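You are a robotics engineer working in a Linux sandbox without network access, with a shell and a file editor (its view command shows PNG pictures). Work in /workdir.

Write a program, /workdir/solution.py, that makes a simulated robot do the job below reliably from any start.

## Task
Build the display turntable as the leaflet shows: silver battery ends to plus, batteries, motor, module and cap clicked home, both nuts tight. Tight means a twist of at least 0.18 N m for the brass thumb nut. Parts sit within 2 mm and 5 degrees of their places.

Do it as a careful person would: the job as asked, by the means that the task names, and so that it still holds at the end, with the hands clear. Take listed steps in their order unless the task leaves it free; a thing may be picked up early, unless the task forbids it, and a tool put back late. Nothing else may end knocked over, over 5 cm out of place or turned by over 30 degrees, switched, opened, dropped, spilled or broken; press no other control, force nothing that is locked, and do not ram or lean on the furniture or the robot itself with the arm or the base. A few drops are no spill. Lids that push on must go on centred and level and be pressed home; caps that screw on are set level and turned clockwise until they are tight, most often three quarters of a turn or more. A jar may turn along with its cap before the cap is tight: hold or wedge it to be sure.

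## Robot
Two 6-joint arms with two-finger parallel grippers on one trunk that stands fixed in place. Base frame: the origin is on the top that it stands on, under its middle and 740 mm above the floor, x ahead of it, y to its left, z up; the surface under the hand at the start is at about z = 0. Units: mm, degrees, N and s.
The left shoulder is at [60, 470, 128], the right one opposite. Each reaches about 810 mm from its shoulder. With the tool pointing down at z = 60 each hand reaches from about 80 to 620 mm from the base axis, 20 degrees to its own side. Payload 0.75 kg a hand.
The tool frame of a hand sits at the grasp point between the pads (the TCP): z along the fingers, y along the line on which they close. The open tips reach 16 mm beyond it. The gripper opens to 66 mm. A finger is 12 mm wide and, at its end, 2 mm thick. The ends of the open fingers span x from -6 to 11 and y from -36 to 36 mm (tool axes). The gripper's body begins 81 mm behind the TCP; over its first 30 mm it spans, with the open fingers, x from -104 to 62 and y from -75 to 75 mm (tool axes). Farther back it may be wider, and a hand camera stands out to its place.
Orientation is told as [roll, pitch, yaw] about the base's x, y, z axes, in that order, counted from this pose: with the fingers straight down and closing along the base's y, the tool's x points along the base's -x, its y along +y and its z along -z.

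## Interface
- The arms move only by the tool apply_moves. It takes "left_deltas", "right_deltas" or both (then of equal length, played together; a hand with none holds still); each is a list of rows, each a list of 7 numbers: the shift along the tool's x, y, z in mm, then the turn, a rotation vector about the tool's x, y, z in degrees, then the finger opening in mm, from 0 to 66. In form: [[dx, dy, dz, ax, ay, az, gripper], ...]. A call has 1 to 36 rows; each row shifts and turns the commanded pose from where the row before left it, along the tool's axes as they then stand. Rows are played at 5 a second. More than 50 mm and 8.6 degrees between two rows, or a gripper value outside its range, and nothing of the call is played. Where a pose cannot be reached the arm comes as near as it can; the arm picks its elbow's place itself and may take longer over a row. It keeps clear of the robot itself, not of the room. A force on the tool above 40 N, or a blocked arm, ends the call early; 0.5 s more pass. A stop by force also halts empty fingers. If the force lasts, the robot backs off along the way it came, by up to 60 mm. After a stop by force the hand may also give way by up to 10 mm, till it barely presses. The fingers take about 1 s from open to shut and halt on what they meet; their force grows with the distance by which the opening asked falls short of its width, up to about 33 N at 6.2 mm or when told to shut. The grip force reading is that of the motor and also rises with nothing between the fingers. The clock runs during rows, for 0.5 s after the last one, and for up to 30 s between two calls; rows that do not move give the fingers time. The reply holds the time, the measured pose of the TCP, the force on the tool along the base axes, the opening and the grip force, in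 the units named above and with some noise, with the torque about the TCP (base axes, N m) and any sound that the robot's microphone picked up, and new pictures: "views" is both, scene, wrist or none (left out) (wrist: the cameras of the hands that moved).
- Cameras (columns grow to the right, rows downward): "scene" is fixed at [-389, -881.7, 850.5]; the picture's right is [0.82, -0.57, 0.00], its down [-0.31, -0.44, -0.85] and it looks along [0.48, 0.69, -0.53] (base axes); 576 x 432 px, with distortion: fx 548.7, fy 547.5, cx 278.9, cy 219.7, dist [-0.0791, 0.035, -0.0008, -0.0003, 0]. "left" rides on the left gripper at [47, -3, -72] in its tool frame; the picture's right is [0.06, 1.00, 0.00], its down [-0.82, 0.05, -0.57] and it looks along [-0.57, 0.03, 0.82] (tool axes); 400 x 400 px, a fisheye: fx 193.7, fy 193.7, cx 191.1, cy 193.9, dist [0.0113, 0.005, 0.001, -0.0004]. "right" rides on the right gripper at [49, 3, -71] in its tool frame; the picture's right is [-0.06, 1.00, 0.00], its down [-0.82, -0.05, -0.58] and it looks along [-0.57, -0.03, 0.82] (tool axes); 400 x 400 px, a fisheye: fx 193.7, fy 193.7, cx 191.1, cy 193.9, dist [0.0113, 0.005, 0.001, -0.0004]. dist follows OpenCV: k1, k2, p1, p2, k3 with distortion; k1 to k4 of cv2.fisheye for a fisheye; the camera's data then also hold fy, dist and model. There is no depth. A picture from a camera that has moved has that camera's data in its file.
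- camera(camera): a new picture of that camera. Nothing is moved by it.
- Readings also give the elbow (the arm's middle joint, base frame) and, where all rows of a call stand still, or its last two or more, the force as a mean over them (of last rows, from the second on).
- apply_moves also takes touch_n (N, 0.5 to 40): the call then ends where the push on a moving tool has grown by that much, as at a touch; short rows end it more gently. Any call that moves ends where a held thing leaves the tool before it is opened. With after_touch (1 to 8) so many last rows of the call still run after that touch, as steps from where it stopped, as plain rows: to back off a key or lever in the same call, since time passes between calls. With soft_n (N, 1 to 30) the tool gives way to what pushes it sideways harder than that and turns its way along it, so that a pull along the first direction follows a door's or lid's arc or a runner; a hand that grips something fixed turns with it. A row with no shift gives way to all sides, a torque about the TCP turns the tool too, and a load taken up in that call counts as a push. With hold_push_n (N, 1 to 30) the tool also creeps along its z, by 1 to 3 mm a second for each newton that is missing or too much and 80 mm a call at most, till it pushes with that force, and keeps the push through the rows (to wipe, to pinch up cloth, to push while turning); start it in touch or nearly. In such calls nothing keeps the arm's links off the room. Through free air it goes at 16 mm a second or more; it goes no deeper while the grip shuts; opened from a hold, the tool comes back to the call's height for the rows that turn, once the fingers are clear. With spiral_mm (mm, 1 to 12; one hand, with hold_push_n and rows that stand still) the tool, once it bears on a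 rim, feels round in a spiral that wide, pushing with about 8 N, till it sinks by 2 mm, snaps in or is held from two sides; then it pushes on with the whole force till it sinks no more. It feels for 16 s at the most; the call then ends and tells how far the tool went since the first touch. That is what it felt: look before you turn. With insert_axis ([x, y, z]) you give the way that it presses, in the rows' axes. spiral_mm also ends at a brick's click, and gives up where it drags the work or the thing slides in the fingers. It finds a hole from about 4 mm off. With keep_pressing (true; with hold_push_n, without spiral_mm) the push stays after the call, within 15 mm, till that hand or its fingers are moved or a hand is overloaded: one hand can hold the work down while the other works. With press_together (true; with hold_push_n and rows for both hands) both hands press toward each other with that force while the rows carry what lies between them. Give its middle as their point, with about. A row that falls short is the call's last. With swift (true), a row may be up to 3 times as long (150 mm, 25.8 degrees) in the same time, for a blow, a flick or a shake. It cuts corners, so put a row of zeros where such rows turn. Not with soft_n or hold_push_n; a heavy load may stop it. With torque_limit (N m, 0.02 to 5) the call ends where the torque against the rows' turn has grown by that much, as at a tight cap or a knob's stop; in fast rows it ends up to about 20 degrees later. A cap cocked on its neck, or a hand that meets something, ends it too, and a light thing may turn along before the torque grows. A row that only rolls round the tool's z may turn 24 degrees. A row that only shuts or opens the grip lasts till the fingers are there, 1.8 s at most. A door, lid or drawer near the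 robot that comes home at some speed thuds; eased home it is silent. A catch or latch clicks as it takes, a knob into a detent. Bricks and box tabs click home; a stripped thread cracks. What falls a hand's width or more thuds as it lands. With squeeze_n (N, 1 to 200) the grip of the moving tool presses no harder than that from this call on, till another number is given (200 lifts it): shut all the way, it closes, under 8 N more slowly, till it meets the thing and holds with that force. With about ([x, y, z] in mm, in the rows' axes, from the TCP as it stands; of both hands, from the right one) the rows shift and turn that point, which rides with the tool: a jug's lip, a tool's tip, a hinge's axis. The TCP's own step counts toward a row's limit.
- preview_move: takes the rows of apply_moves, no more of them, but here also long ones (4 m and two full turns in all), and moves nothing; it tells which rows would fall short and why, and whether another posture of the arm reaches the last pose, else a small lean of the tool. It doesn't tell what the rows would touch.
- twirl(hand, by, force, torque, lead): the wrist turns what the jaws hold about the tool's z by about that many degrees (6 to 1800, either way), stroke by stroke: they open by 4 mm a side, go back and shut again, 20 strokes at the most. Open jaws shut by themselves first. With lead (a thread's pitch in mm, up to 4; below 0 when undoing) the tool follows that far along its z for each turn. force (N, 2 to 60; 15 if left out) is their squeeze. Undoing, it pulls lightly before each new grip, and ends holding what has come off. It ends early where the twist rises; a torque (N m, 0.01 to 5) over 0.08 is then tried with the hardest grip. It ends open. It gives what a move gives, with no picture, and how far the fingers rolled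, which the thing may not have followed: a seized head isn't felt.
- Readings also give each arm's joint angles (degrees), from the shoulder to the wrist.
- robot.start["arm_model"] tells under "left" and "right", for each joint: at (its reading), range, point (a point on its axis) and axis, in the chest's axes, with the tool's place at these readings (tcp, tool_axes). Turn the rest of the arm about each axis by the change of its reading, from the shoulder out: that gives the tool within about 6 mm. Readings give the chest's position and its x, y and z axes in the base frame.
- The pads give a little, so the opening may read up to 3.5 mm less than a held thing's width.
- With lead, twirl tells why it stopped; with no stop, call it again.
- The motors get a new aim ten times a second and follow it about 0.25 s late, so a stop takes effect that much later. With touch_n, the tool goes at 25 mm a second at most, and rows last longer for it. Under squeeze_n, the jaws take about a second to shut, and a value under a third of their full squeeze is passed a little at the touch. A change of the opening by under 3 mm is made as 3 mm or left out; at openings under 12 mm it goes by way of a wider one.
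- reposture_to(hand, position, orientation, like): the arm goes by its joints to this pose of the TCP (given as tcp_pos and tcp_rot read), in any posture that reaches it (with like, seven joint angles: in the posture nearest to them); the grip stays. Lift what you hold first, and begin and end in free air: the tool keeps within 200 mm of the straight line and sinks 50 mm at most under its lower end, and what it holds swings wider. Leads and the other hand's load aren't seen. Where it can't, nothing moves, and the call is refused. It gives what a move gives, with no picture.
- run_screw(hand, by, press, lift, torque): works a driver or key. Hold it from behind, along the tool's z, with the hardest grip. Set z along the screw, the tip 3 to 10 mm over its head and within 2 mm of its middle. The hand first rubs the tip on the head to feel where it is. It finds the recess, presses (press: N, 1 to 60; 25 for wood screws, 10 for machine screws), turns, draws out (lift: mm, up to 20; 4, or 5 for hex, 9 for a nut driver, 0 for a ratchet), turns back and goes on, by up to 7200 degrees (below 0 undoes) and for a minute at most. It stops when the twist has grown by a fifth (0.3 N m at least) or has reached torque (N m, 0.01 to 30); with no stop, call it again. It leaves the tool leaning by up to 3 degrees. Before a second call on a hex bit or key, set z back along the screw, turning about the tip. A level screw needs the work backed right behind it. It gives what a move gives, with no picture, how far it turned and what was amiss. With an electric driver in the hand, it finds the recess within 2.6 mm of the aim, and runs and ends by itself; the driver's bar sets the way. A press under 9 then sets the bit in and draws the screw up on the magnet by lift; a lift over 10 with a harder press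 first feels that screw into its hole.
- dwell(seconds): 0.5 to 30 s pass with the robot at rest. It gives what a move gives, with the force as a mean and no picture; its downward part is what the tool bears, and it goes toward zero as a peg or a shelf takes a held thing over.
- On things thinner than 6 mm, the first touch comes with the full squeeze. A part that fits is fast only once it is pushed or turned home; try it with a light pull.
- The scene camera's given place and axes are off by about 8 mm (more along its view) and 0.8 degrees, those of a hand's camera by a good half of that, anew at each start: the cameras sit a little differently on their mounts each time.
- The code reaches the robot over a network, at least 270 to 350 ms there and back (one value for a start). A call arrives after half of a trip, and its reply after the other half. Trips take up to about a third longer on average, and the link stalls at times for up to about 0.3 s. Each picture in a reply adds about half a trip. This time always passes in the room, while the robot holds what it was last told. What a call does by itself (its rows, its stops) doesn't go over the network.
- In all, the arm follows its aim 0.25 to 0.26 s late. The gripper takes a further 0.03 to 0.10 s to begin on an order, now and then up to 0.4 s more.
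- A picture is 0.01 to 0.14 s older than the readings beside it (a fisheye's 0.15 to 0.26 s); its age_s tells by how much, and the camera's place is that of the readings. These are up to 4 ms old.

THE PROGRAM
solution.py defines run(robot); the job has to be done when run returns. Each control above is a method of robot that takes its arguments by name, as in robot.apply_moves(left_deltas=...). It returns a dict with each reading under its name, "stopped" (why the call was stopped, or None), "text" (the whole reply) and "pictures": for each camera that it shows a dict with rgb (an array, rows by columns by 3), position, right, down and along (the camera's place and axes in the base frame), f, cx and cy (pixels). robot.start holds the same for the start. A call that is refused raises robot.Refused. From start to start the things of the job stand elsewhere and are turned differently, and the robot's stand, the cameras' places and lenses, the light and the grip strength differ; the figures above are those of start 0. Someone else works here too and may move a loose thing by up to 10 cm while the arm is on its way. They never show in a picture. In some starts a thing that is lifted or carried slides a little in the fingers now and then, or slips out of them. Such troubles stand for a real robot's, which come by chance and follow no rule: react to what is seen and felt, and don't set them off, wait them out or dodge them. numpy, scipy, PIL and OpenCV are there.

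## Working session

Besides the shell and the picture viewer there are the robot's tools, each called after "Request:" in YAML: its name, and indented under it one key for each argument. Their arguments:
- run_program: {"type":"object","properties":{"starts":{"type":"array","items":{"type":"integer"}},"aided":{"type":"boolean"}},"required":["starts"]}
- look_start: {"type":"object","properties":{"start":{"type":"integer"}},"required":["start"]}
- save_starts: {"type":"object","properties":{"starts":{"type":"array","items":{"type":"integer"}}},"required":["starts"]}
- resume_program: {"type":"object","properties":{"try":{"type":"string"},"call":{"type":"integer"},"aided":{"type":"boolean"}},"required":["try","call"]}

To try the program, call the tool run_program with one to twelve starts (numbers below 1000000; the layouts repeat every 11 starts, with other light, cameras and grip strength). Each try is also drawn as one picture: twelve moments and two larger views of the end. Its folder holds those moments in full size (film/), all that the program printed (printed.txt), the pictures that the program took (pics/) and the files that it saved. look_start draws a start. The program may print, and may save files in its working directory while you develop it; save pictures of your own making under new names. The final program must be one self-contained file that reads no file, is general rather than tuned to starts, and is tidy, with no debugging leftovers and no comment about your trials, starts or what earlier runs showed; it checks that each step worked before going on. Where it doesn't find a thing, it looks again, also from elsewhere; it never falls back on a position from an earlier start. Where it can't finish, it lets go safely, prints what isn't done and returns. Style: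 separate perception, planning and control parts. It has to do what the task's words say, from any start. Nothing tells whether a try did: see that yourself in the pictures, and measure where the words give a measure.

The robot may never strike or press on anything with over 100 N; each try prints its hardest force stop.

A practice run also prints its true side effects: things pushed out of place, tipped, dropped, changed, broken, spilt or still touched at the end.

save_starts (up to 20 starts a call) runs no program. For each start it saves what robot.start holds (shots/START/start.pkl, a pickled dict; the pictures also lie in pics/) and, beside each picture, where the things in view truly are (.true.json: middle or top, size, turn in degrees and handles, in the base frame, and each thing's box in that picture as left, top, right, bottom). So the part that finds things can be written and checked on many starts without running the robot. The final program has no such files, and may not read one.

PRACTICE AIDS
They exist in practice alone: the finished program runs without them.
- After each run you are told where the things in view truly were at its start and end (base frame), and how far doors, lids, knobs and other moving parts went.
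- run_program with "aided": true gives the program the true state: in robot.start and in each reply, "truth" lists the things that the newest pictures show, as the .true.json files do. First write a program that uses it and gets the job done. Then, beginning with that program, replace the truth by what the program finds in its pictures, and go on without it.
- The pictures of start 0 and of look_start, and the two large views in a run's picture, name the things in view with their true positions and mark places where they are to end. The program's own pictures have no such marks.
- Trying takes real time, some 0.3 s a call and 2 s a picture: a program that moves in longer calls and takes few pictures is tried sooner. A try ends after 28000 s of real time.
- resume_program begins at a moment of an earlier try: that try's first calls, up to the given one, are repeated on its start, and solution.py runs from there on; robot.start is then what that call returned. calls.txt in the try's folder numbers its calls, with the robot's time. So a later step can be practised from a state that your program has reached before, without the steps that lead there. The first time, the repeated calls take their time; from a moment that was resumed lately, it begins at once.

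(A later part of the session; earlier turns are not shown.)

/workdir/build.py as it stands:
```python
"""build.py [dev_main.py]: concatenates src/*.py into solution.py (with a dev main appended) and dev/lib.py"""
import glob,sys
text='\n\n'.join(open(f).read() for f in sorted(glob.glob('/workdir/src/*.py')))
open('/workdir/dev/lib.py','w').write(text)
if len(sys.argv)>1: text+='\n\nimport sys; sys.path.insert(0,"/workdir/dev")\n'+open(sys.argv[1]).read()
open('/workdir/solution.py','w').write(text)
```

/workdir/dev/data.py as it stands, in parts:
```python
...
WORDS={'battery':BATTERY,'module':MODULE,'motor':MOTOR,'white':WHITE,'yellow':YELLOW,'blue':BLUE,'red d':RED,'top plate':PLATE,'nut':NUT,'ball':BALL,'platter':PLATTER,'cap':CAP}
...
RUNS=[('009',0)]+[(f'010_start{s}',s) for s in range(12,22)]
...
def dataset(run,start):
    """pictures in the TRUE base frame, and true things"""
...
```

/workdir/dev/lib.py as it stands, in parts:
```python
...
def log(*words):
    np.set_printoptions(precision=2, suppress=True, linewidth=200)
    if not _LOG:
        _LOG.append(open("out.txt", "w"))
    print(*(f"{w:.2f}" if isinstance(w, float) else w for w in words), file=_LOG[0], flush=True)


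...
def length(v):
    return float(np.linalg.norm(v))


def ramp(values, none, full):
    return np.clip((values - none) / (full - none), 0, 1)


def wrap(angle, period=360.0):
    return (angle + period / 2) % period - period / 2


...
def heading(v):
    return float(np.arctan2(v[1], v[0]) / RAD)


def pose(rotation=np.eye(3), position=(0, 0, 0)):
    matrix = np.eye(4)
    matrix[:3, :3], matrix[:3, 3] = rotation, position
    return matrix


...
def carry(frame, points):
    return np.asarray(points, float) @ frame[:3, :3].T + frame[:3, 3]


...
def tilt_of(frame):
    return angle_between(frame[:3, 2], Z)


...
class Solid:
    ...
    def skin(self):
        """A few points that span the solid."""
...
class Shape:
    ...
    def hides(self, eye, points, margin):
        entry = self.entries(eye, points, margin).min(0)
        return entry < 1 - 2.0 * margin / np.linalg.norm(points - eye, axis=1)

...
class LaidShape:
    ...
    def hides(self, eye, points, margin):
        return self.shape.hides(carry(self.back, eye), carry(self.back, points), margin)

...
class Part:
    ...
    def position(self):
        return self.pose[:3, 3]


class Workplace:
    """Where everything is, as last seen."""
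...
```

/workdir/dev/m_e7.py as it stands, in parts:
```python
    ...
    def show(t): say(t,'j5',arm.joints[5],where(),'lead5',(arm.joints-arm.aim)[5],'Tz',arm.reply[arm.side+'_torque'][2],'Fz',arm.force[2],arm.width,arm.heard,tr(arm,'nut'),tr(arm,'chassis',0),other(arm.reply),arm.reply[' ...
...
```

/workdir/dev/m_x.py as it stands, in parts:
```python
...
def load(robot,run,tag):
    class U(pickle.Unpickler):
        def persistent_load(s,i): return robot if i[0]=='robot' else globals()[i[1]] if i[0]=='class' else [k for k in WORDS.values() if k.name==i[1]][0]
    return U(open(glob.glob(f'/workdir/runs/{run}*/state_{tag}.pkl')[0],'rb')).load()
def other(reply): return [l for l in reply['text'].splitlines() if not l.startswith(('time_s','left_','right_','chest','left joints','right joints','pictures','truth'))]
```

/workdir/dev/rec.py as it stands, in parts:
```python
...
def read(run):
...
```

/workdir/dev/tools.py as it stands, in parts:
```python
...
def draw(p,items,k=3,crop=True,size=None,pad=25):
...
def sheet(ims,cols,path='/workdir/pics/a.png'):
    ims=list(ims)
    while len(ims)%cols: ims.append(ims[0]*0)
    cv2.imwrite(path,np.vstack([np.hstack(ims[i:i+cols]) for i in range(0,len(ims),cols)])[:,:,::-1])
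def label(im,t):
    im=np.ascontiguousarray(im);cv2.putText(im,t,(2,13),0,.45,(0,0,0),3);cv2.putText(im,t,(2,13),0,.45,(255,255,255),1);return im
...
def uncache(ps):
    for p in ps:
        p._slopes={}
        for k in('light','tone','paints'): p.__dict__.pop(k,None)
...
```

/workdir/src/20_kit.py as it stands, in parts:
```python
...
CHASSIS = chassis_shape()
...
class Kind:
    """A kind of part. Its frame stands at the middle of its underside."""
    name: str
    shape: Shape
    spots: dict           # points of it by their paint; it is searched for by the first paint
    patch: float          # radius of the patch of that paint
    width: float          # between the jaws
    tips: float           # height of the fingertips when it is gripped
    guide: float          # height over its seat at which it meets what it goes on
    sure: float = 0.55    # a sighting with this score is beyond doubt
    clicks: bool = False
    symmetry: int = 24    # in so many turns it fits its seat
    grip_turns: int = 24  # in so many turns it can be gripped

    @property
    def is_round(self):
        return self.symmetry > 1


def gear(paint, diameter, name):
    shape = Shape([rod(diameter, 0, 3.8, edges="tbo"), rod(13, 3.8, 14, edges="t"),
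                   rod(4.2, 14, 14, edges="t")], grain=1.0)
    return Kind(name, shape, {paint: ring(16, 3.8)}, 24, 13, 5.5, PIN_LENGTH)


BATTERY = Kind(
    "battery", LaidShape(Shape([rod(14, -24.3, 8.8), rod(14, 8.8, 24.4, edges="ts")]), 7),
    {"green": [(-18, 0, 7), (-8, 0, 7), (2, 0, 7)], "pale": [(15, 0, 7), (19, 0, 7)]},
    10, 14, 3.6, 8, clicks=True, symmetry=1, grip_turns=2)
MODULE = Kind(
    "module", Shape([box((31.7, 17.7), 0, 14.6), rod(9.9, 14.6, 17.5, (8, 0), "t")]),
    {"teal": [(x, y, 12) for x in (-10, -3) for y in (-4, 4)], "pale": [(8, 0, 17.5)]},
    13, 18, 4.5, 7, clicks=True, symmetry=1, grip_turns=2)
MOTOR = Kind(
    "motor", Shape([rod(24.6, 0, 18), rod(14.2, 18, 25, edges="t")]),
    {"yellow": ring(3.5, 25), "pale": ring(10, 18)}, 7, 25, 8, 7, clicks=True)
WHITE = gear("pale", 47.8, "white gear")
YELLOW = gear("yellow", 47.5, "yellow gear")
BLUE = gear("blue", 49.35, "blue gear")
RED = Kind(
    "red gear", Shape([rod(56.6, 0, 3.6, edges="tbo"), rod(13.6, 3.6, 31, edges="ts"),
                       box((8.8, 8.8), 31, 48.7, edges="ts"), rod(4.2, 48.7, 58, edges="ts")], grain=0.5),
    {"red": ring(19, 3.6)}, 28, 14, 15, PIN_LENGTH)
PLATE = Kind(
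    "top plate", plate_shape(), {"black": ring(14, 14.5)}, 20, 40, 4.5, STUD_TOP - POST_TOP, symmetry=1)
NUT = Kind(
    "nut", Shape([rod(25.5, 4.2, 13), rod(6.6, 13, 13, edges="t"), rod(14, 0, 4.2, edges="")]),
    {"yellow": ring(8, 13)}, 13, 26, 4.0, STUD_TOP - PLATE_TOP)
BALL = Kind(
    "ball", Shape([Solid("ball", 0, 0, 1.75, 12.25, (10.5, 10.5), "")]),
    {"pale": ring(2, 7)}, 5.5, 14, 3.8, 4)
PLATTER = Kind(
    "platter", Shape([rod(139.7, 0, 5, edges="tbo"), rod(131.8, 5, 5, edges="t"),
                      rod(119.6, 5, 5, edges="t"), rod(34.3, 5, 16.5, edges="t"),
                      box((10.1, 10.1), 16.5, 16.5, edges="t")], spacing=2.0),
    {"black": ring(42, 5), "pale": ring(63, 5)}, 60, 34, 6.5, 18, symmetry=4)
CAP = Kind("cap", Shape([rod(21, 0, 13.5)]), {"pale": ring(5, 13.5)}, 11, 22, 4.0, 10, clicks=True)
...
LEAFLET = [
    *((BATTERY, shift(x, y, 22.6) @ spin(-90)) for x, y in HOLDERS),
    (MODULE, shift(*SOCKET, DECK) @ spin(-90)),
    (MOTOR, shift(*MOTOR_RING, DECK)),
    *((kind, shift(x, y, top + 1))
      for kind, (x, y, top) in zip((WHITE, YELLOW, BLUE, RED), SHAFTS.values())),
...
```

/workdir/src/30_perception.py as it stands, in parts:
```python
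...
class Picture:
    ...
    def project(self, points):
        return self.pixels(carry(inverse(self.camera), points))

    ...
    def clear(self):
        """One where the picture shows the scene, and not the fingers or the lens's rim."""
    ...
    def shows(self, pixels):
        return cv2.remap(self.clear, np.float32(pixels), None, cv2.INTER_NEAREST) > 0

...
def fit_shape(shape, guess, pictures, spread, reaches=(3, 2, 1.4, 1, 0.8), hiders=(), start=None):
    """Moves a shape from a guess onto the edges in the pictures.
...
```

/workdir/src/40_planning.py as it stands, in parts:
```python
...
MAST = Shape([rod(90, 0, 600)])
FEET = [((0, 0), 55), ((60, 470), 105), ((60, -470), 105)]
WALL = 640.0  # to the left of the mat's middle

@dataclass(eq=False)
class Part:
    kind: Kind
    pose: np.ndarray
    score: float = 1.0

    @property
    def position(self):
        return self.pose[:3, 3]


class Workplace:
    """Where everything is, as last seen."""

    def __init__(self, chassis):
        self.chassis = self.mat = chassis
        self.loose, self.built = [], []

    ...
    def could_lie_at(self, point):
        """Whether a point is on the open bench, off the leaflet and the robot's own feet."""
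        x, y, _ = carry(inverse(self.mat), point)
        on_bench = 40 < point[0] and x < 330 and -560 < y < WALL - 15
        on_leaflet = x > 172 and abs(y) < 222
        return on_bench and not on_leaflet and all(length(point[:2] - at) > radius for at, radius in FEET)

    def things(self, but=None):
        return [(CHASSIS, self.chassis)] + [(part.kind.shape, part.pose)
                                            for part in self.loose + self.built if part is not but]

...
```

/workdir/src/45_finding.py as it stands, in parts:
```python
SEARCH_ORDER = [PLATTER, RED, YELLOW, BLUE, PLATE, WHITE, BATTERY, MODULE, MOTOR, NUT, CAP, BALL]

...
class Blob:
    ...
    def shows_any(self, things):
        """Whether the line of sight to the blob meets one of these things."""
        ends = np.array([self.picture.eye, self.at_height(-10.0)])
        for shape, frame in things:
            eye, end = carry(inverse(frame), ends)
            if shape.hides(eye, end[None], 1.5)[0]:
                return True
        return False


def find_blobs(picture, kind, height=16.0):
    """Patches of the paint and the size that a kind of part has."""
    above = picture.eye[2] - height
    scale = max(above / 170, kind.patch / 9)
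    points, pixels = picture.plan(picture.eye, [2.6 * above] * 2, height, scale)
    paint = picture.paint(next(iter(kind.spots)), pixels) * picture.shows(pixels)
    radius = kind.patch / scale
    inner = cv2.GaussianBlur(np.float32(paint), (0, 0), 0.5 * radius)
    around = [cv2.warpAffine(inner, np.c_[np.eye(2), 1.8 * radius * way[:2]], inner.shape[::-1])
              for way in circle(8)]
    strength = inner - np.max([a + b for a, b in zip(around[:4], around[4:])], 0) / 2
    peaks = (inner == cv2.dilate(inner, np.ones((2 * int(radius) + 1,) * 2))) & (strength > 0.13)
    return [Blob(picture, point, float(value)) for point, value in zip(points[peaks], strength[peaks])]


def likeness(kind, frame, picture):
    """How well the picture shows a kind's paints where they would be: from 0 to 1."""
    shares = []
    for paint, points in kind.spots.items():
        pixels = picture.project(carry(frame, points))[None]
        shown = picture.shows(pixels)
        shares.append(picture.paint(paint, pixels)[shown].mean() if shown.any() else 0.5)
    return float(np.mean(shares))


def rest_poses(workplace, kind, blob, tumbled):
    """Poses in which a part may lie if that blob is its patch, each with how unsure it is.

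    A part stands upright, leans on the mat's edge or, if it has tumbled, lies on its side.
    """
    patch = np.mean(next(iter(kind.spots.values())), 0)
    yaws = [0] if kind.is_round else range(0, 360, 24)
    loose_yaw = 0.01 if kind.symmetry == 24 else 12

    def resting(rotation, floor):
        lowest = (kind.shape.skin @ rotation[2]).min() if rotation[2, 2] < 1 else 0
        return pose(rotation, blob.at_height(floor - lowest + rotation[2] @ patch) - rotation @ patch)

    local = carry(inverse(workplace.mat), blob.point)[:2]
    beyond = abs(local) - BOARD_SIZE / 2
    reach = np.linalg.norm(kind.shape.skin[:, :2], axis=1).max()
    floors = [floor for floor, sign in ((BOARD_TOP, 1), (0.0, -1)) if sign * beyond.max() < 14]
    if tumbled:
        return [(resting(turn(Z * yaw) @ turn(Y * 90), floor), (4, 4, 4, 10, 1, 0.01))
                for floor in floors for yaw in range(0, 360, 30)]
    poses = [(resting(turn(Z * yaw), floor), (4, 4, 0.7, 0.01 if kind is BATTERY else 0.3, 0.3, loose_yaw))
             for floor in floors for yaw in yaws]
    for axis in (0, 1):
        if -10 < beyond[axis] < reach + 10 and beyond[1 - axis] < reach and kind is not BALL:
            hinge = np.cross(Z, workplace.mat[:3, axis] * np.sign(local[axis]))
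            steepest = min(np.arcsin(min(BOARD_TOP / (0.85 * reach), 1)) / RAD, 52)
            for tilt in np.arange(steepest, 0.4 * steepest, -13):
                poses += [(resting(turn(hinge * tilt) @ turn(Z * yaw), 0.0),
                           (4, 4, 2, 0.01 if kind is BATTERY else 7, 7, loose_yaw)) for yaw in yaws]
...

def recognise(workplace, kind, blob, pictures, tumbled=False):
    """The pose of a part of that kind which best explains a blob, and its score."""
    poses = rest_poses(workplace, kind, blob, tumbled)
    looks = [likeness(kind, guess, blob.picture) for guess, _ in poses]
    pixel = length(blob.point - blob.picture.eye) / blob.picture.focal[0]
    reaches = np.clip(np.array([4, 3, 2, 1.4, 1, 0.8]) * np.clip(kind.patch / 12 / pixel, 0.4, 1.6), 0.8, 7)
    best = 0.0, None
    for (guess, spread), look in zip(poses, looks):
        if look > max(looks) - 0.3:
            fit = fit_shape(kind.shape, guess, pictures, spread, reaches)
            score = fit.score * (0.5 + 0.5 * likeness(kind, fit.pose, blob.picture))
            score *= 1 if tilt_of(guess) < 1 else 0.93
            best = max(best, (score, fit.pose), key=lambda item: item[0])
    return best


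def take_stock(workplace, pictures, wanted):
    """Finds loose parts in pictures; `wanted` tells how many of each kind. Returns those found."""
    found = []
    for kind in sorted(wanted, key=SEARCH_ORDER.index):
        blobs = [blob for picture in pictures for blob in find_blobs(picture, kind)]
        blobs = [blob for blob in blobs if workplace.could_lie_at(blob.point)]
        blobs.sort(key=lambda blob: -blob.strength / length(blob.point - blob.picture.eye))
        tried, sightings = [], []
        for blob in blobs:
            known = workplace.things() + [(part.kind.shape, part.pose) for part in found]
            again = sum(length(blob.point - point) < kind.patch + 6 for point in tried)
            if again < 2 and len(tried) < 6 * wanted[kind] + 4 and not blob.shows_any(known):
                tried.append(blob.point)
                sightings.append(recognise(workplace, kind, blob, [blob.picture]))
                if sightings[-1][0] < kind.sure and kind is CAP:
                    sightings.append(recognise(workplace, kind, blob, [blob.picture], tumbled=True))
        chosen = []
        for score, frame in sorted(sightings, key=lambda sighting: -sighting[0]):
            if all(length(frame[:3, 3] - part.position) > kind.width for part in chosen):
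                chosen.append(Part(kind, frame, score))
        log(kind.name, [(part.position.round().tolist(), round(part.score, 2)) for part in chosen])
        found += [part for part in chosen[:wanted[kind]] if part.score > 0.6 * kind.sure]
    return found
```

```bash
cd /workdir && python - <<'EOF'
def sub(path,a,b,n=1):
    s=open(path).read(); assert a in s,(path,a); open(path,'w').write(s.replace(a,b,n))
f='src/45_finding.py'
sub(f,"    patch = np.mean(next(iter(kind.spots.values())), 0)\n","    patch = kind.patch_middle\n")
sub(f,"picture.paint(next(iter(kind.spots)), pixels)","picture.paint(kind.paint, pixels)")
sub('src/20_kit.py',"    @property\n    def is_round","""    @property
    def paint(self):
        return next(iter(self.spots))

    @property
    def patch_middle(self):
        return np.mean(self.spots[self.paint], 0)

    @property
    def is_round(self):
        return self.symmetry > 1
#X""")
s=open('src/20_kit.py').read(); i=s.index("#X"); j=s.index("\n\n\ndef gear"); open('src/20_kit.py','w').write(s[:i].rstrip('\n')+s[j:])
sub(f,"if all(length(frame[:3, 3] - part.position) > kind.width for part in chosen):","if all(length(carry(frame, kind.patch_middle)[:2] - carry(part.pose, kind.patch_middle)[:2])\n                   > max(kind.patch + 3, 12) for part in chosen):")
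sub(f,"shape.hides(eye, end[None], 1.5)","shape.hides(eye, end[None], 3.0)")
sub(f,"                tried.append(blob.point)\n                sightings.append(recognise(workplace, kind, blob, [blob.picture]))\n","                tried.append(blob.point)\n                sightings.append(recognise(workplace, kind, blob, [blob.picture])); log('S',kind,blob,*sightings[-1])\n")
sub(f,"        log(kind.name, [(part.position.round().tolist(), round(part.score, 2)) for part in chosen])\n","")
EOF
python build.py; cd dev; cat > t36.py <<'EOF'
from data import *
import collections,sys
LOG=[]
lib.log=lambda *a:LOG.append(a)
want=collections.Counter(k for k,_ in LEAFLET)
ims=[]
for run,s in RUNS[1+int(sys.argv[1])::2]:
    arms,P,T,C=dataset(run,s); w=Workplace(C); LOG.clear()
    S=[p for p in P if p.tag=='survey']
    F=take_stock(w,S,want)
    for _,k,b,sc,fr in LOG:
        ok=any(t['kind'] is k and length(np.subtract(fr[:3,3],t['centre'])[:2])<13 for t in T)
        if (not ok and sc>0.42) or (ok and sc<0.42):
            ims.append((ok,-sc,label(draw(b.picture,[(k.shape,fr)],6,size=150,pad=12),f'{"T" if ok else "F"} {k.name[:5]} {sc:.2f} {b.strength:.2f}')))
pickle.dump(ims,open(f'ims{sys.argv[1]}.pkl','wb'))
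EOF
(OMP_NUM_THREADS=1 python t36.py 0 & OMP_NUM_THREADS=1 python t36.py 1; wait); python -c "
from tools import *
I=sorted(pickle.load(open('ims0.pkl','rb'))+pickle.load(open('ims1.pkl','rb')),key=lambda x:x[:2]); print(len(I))
F=[i[2] for i in I if not i[0]][:40]; T=[i[2] for i in I if i[0]][:20]
sheet(F+T,10)"
```

```text
40
```

View /workdir/pics/a.png

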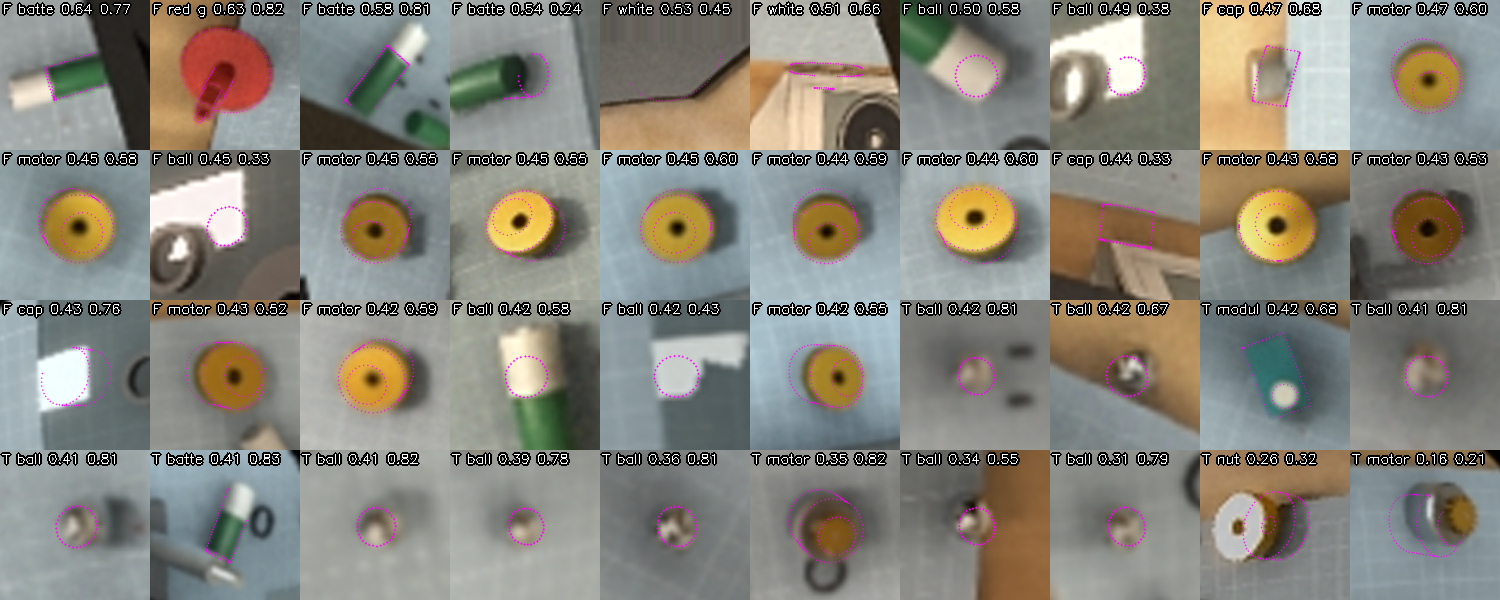

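```bash
cd /workdir && python - <<'EOF'
f='src/45_finding.py'
s=open(f).read()
i=s.index("def likeness"); j=s.index("def rest_poses")
s=s[:i]+'''def likeness(kind, frame, picture):
    """How well the picture shows a kind's paints where they would be: up to 1."""
    value = 1.0
    for paint, points in kind.spots.items():
        pixels = picture.project(carry(frame, points))[None]
        shown = picture.shows(pixels)
        share = picture.paint(paint, pixels)[shown].mean() if shown.any() else 0.25
        value *= 0.4 + 0.6 * min(share / 0.65, 1)
    return value


'''+s[j:]
i=s.index("def recognise")
s=s[:i]+'''def recognise(workplace, kind, blob, pictures, tumbled=False):
    """The part of that kind whose pose best explains a blob."""
    poses = rest_poses(workplace, kind, blob, tumbled)
    looks = [likeness(kind, guess, blob.picture) for guess, _ in poses]
    pixel = length(blob.point - blob.picture.eye) / blob.picture.focal[0]
    reaches = np.clip(np.array([4, 3, 2, 1.4, 1, 0.8]) * np.clip(kind.patch / 12 / pixel, 0.4, 1.6), 0.8, 7)
    parts = []
    for (guess, spread), look in zip(poses, looks):
        if look > max(looks) - 0.25:
            fit = fit_shape(kind.shape, guess, pictures, spread, reaches)
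            score = fit.score * max(likeness(kind, fit.pose, picture) for picture in pictures)
            score *= ramp(blob.strength, -0.1, 0.55) * (1 if tilt_of(guess) < 1 else 0.93)
            parts.append(Part(kind, fit.pose, score, spread))
    return max(parts, key=lambda part: part.score)


def take_stock(workplace, pictures, wanted, others=(), together=False):
    """Finds loose parts in pictures: of each kind as many as `wanted` tells, at most.

    `others` are parts known to lie about. Pictures that were taken `together`, by one arm
    and close by, are used at once; else each blob is judged in its own picture.
    """
    found = []
    for kind in sorted(wanted, key=SEARCH_ORDER.index):
        known = [(CHASSIS, workplace.chassis)] + [
            (part.kind.shape, part.pose) for part in (*workplace.built, *others, *found)]
        blobs = [blob for picture in pictures for blob in find_blobs(picture, kind)
                 if blob.strength > 0.25 and workplace.could_lie_at(blob.point)]
        blobs.sort(key=lambda blob: -blob.strength / length(blob.point - blob.picture.eye))
        tried, sightings = [], []
        for blob in blobs:
            again = sum(length(blob.point - point) < kind.patch + 6 for point in tried)
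            if again < 2 and len(tried) < 5 * wanted[kind] + 4 and not blob.shows_any(known):
                tried.append(blob.point)
                views = pictures if together else [blob.picture]
                sightings.append(recognise(workplace, kind, blob, views)); log('S',kind,blob,sightings[-1].score,sightings[-1].pose)
                if sightings[-1].score < 0.6 and kind is CAP:
                    sightings.append(recognise(workplace, kind, blob, views, tumbled=True)); log('S',kind,blob,sightings[-1].score,sightings[-1].pose)
        chosen = []
        for part in sorted(sightings, key=lambda part: -part.score):
            if part.score > kind.least_score and not any(part.overlaps(other) for other in chosen):
                chosen.append(part)
        found += chosen[:wanted[kind]]
    return found
'''
s=s.replace("MODULE, MOTOR, NUT, CAP, BALL]","MODULE, NUT, MOTOR, CAP, BALL]")
open(f,'w').write(s)
def sub(path,a,b,n=1):
    s=open(path).read(); assert a in s,(path,a); open(path,'w').write(s.replace(a,b,n))
sub('src/20_kit.py',"    sure: float = 0.55    # a sighting with this score is beyond doubt\n","    least_score: float = 0.35\n")
sub('src/40_planning.py',"    score: float = 1.0\n","    score: float = 1.0\n    spread: tuple = ()\n")
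sub('src/40_planning.py',"        return self.pose[:3, 3]\n","""        return self.pose[:3, 3]

    @property
    def middle(self):
        return carry(self.pose, self.kind.patch_middle)

    def overlaps(self, other):
        return length((self.middle - other.middle)[:2]) < max(self.kind.patch + 3, 12)
""")
sub('src/40_planning.py',"on_leaflet = x > 172 and abs(y) < 222","on_leaflet = x > 176 and abs(y) < 230")
sub('src/40_planning.py',"((60, 470), 105), ((60, -470), 105)","((60, 470), 108), ((60, -470), 108)")
EOF
python build.py; cd dev; cat > t36.py <<'EOF'
from data import *
import collections,sys
LOG=[]
lib.log=lambda *a:LOG.append(a)
want=collections.Counter(k for k,_ in LEAFLET)
res=[]
def judge(T,tag,s):
    for _,k,b,sc,fr in LOG:
        m=[t for t in T if t['kind'] is k and length(np.subtract(fr[:3,3],t['centre'])[:2])<15]
        yield dict(tag=tag,s=s,kind=k.name,ok=bool(m),id=tuple(m[0]['centre']) if m else None,score=sc,im=label(draw(b.picture,[(k.shape,fr)],5,size=150,pad=12),f'{"T" if m else "F"} {k.name[:5]} {sc:.2f} {b.strength:.2f}'),pose=fr,truth={a:b for a,b in m[0].items() if a!='kind'} if m else None,mid=carry(fr,(k.shape.skin.max(0)+k.shape.skin.min(0))/2))
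    LOG.clear()
for run,s in RUNS[1+int(sys.argv[1])::2]:
    arms,P,T,C=dataset(run,s); w=Workplace(C); LOG.clear()
    S=[p for p in P if p.tag=='survey']
    F=take_stock(w,S,want); res+=judge(T,'survey',s); uncache(S)
    for t in T:
        Q=[p for p in P if p.tag=='part' and length(np.subtract(p.thing['centre'],t['centre']))<6]
        if len(Q)<3: continue
        Q=[Q[0],Q[2]]; near={u['kind']:want[u['kind']] for u in T if length(np.subtract(u['centre'],t['centre']))<170}
        t0=time.time(); F=take_stock(w,Q,near,[f for f in F if f.kind not in near][:0],True)
        r=list(judge(T,'close',s))
        for x in r: x['target']=x['id']==tuple(t['centre']); x['time']=time.time()-t0
        if not any(x['target'] for x in r): print(s,'no sighting',t['name'],t['centre'],t['tilt'])
        res+=r; uncache(Q)
pickle.dump(res,open(f'ims{sys.argv[1]}.pkl','wb'))
EOF
cat > t37.py <<'EOF'
from data import *
R=pickle.load(open('ims0.pkl','rb'))+pickle.load(open('ims1.pkl','rb')); show=[]
for tag in('survey','close'):
    for k in WORDS.values():
        best={}
        for r in R:
            if r['tag']==tag and r['kind']==k.name and r['ok'] and r.get('target',True) and r['score']>best.get((r['s'],r['id']),{'score':-1})['score']: best[r['s'],r['id']]=r
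        G=sorted(best.values(),key=lambda r:r['score']); B=sorted((r for r in R if r['tag']==tag and r['kind']==k.name and not r['ok']),key=lambda r:-r['score'])
        print(tag,k.name,len(G),np.array([g['score'] for g in G[:5]]),'bad',np.array([g['score'] for g in B[:5]]),[(g['s'],(g['mid']-g['truth']['centre']).round().tolist(),round(tilt_of(g['pose'])),g['truth']['tilt']) for g in G if tag=='close' and (abs(g['mid'][2]-g['truth']['centre'][2])>2.5 or (k not in(BALL,BATTERY) and abs(tilt_of(g['pose'])-g['truth']['tilt'])>3) or (not k.is_round and abs(wrap(heading(g['pose'][:3,0])-g['truth']['yaw']))>5))])
        show+=[g['im'] for g in G[:3] if g['score']<0.45]+[g['im'] for g in B[:5] if g['score']>0.35]
print(np.mean([r['time'] for r in R if 'time' in r]))
sheet(show[:50],10)
EOF
(OMP_NUM_THREADS=1 python t36.py 0 & OMP_NUM_THREADS=1 python t36.py 1; wait); python t37.py
```

```text
18 no sighting round motor [219.0, 453.0, 22.0] 0
20 no sighting round motor [233.0, 354.0, 22.0] 0
15 no sighting round motor [188.0, 346.0, 22.0] 0
19 no sighting round motor [258.0, 259.0, 22.0] 0
survey battery 20 [0.47 0.53 0.53 0.55 0.55] bad [0.11] []
survey module 10 [0.51 0.56 0.59 0.6  0.61] bad [0.31 0.08] []
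survey motor 10 [0.54 0.6  0.61 0.64 0.65] bad [] []
survey white gear 10 [0.41 0.66 0.67 0.69 0.71] bad [0.6  0.4  0.4  0.27 0.27] []
survey yellow gear 10 [0.7  0.72 0.75 0.75 0.76] bad [0.32 0.3  0.28 0.28 0.28] []
survey blue gear 10 [0.73 0.74 0.75 0.75 0.75] bad [] []
survey red gear 10 [0.59 0.61 0.63 0.67 0.68] bad [] []
survey top plate 10 [0.67 0.67 0.67 0.69 0.69] bad [0.2  0.17 0.17 0.15 0.13] []
survey nut 20 [0.55 0.56 0.58 0.67 0.69] bad [0.47 0.42 0.42 0.4  0.38] []
survey ball 29 [0.41 0.42 0.46 0.47 0.48] bad [0.4  0.37 0.36 0.36 0.33] []
survey platter 10 [0.78 0.8  0.8  0.8  0.81] bad [0.12 0.11 0.1  0.09 0.08] []
survey cap 10 [0.45 0.56 0.57 0.67 0.7 ] bad [0.59 0.5  0.5  0.47 0.47] []
close battery 20 [0.55 0.55 0.56 0.57 0.57] bad [0.2  0.18 0.15 0.15 0.14] []
close module 10 [0.58 0.61 0.61 0.62 0.64] bad [0.3  0.16 0.11] [(12, [-1.0, 1.0, -3.0], 0, 0)]
close motor 6 [0.57 0.58 0.58 0.59 0.6 ] bad [0.16 0.14 0.14 0.13 0.13] []
close white gear 10 [0.48 0.52 0.67 0.74 0.75] bad [0.64 0.45 0.22 0.19 0.19] [(18, [-6.0, 3.0, 2.0], 0, 20)]
close yellow gear 10 [0.67 0.69 0.76 0.76 0.76] bad [0.51 0.29 0.29 0.26 0.24] []
close blue gear 10 [0.73 0.74 0.75 0.75 0.75] bad [0.1  0.07 0.06] []
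close red gear 10 [0.48 0.52 0.55 0.56 0.56] bad [0.22 0.18 0.18 0.17 0.16] []
close top plate 10 [0.66 0.67 0.68 0.69 0.7 ] bad [0.17 0.15 0.11 0.08 0.07] []
close nut 20 [0.6  0.63 0.63 0.7  0.71] bad [0.48 0.47 0.46 0.45 0.45] []
close ball 30 [0.41 0.47 0.48 0.48 0.48] bad [0.59 0.52 0.47 0.45 0.45] []
close platter 10 [0.67 0.77 0.78 0.78 0.79] bad [0.39 0.08 0.07 0.07 0.06] [(15, [-7.0, -3.0, -4.0], 0, 0)]
close cap 10 [0.57 0.6  0.65 0.65 0.69] bad [0.46 0.4  0.39 0.38 0.38] [(13, [0.0, -0.0, -4.0], 30, 36)]
1.2954977305592141
```

View /workdir/pics/a.png

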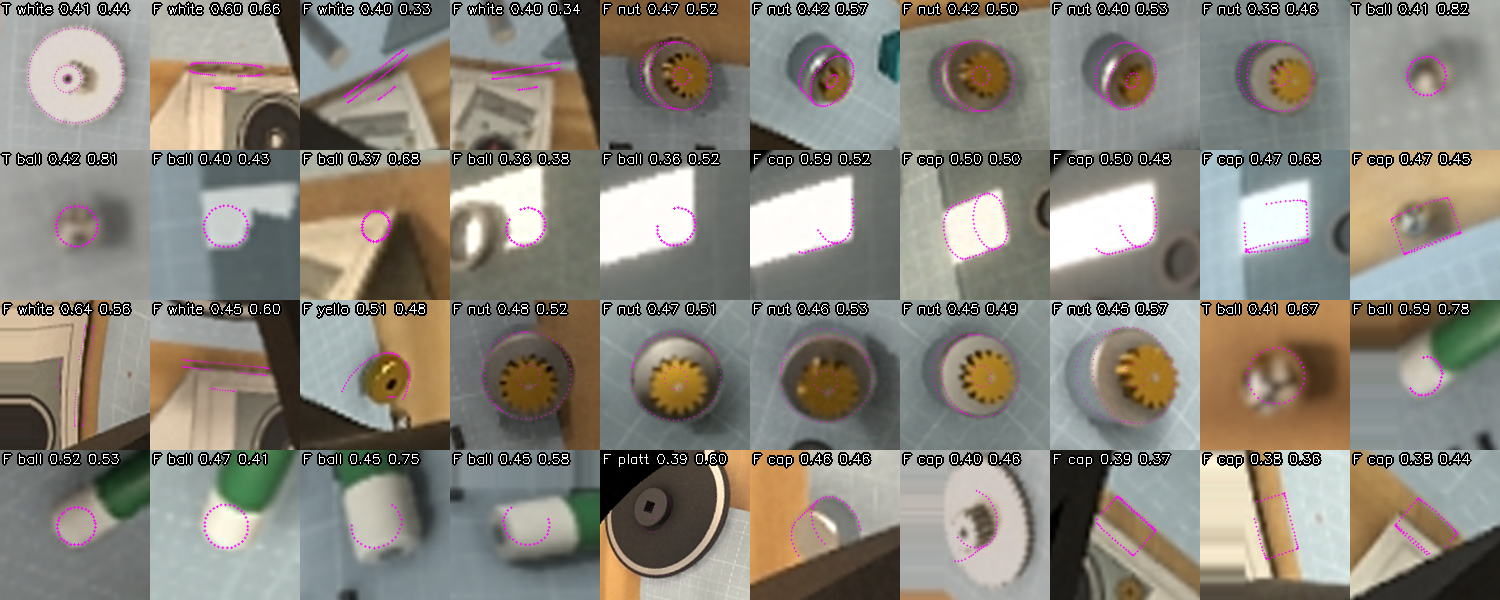

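```bash
cd /workdir && python - <<'EOF'
f='src/45_finding.py'
s=open(f).read()
i=s.index("def take_stock")
s=s[:i]+'''def sight(workplace, kind, pictures, known, spot):
    """Parts of one kind that pictures seem to show, apart from the known things."""
    blobs = [blob for picture in pictures for blob in find_blobs(picture, kind)
             if blob.strength > 0.25 and workplace.could_lie_at(blob.point)
             and (spot is None or length((blob.point - spot)[:2]) < CLOSE_RANGE)]
    blobs.sort(key=lambda blob: -blob.strength / length(blob.point - blob.picture.eye))
    tried, parts = [], []
    for blob in blobs:
        again = sum(length(blob.point - point) < kind.patch + 6 for point in tried)
        if again < 2 and len(tried) < (20 if kind is BALL else 10) and not blob.shows_any(known):
            tried.append(blob.point)
            views = [blob.picture] if spot is None else pictures
            parts.append(recognise(workplace, kind, blob, views)); log('S',kind,blob,parts[-1].score,parts[-1].pose)
            if parts[-1].score < 0.6 and kind is CAP:
                parts.append(recognise(workplace, kind, blob, views, tumbled=True)); log('S',kind,blob,parts[-1].score,parts[-1].pose)
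    return [part for part in parts if part.score > kind.least_score]


def take_stock(workplace, pictures, kinds, spot=None):
    """The loose parts of these kinds that pictures show.

    Pictures that one arm took of one spot are used together; else each is judged by itself.
    """
    found = []
    groups = [group for group in SEARCH_ORDER if set(group) & set(kinds)]
    others = [part for part in workplace.loose if not any(part.kind in group for group in groups)]
    for group in groups:
        known = [(CHASSIS, workplace.chassis)] + [
            (part.kind.shape, part.pose) for part in workplace.built + others + found]
        parts = [part for kind in group for part in sight(workplace, kind, pictures, known, spot)]
        for part in sorted(parts, key=lambda part: -part.score):
            if not any(part.overlaps(other) for other in found if other.kind in group):
                found.append(part)
    return found
'''
i=s.index("SEARCH_ORDER"); j=s.index("\n\n\n@dataclass")
s='''# Large parts first, since they explain what would pass for small ones; look-alikes together.
SEARCH_ORDER = [(PLATTER,), (RED,), (BLUE,), (PLATE,), (WHITE,), (BATTERY,), (MODULE,),
                (YELLOW, NUT, MOTOR), (CAP, BALL)]
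CLOSE_RANGE = 115.0'''+s[j:]
s=s.replace("(4, 4, 0.7, 0.01 if","(4, 4, 1.2, 0.01 if")
open(f,'w').write(s)
def sub(path,a,b,n=1):
    s=open(path).read(); assert a in s,(path,a); open(path,'w').write(s.replace(a,b,n))
sub('src/40_planning.py',"on_leaflet = x > 176 and abs(y) < 230","on_leaflet = x > 162 and abs(y) < 228")
sub('src/40_planning.py',"< max(self.kind.patch + 3, 12)","< max(self.kind.patch, other.kind.patch, 9) + 3")
sub('dev/t36.py',"F=take_stock(w,Q,near,[f for f in F if f.kind not in near][:0],True)","w.loose=F; G=take_stock(w,Q,near,np.array(t['centre'],float))")
sub('dev/t36.py',"        for x in r: x['target']","        r=[x for x in r if any(g.pose is x['pose'] for g in G)]\n        for x in r: x['target']")
sub('dev/t36.py',"res+=judge(T,'survey',s);","res+=[x for x in judge(T,'survey',s) if any(g.pose is x['pose'] for g in F)];")
sub('dev/t37.py',"if g['score']<0.45]","if g['score']<0.53]")
EOF
python build.py; cd dev; (OMP_NUM_THREADS=1 python t36.py 0 & OMP_NUM_THREADS=1 python t36.py 1; wait); python t37.py
```

```text
survey battery 20 [0.48 0.53 0.53 0.55 0.55] bad [] []
survey module 10 [0.51 0.56 0.59 0.6  0.61] bad [] []
survey motor 10 [0.54 0.6  0.61 0.64 0.65] bad [] []
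survey white gear 10 [0.41 0.66 0.67 0.69 0.71] bad [0.6  0.44 0.4  0.37 0.36] []
survey yellow gear 10 [0.7  0.72 0.75 0.76 0.76] bad [] []
survey blue gear 10 [0.73 0.74 0.75 0.75 0.75] bad [] []
survey red gear 10 [0.59 0.61 0.63 0.67 0.68] bad [] []
survey top plate 10 [0.67 0.67 0.67 0.69 0.69] bad [] []
survey nut 20 [0.55 0.56 0.58 0.67 0.69] bad [] []
survey ball 29 [0.4  0.42 0.46 0.48 0.48] bad [0.4  0.37] []
survey platter 10 [0.78 0.8  0.8  0.8  0.81] bad [] []
survey cap 10 [0.45 0.56 0.57 0.66 0.7 ] bad [0.59 0.5  0.5  0.47 0.44] []
close battery 20 [0.55 0.55 0.56 0.57 0.58] bad [] []
close module 10 [0.58 0.61 0.61 0.62 0.64] bad [] [(12, [-0.0, 1.0, -3.0], 0, 0)]
close motor 10 [0.53 0.57 0.58 0.59 0.6 ] bad [] []
close white gear 10 [0.48 0.52 0.67 0.74 0.76] bad [] [(18, [-6.0, 3.0, 2.0], 0, 20)]
close yellow gear 10 [0.67 0.69 0.76 0.76 0.76] bad [] []
close blue gear 10 [0.73 0.74 0.75 0.75 0.75] bad [] []
close red gear 10 [0.48 0.52 0.55 0.56 0.56] bad [] []
close top plate 10 [0.66 0.67 0.68 0.69 0.7 ] bad [] [(12, [2.0, 0.0, 3.0], 0, 0)]
close nut 20 [0.6  0.63 0.63 0.71 0.71] bad [] []
close ball 30 [0.42 0.46 0.48 0.48 0.49] bad [0.4  0.39] []
close platter 10 [0.67 0.77 0.78 0.78 0.79] bad [0.4] [(15, [-7.0, -3.0, -4.0], 0, 0)]
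close cap 10 [0.58 0.6  0.65 0.65 0.69] bad [0.53 0.51 0.48 0.45 0.44] [(18, [-5.0, -3.0, -3.0], 0, 0), (13, [0.0, -0.0, -4.0], 30, 36), (15, [-4.0, -2.0, -3.0], 0, 0)]
1.630787903638807
```

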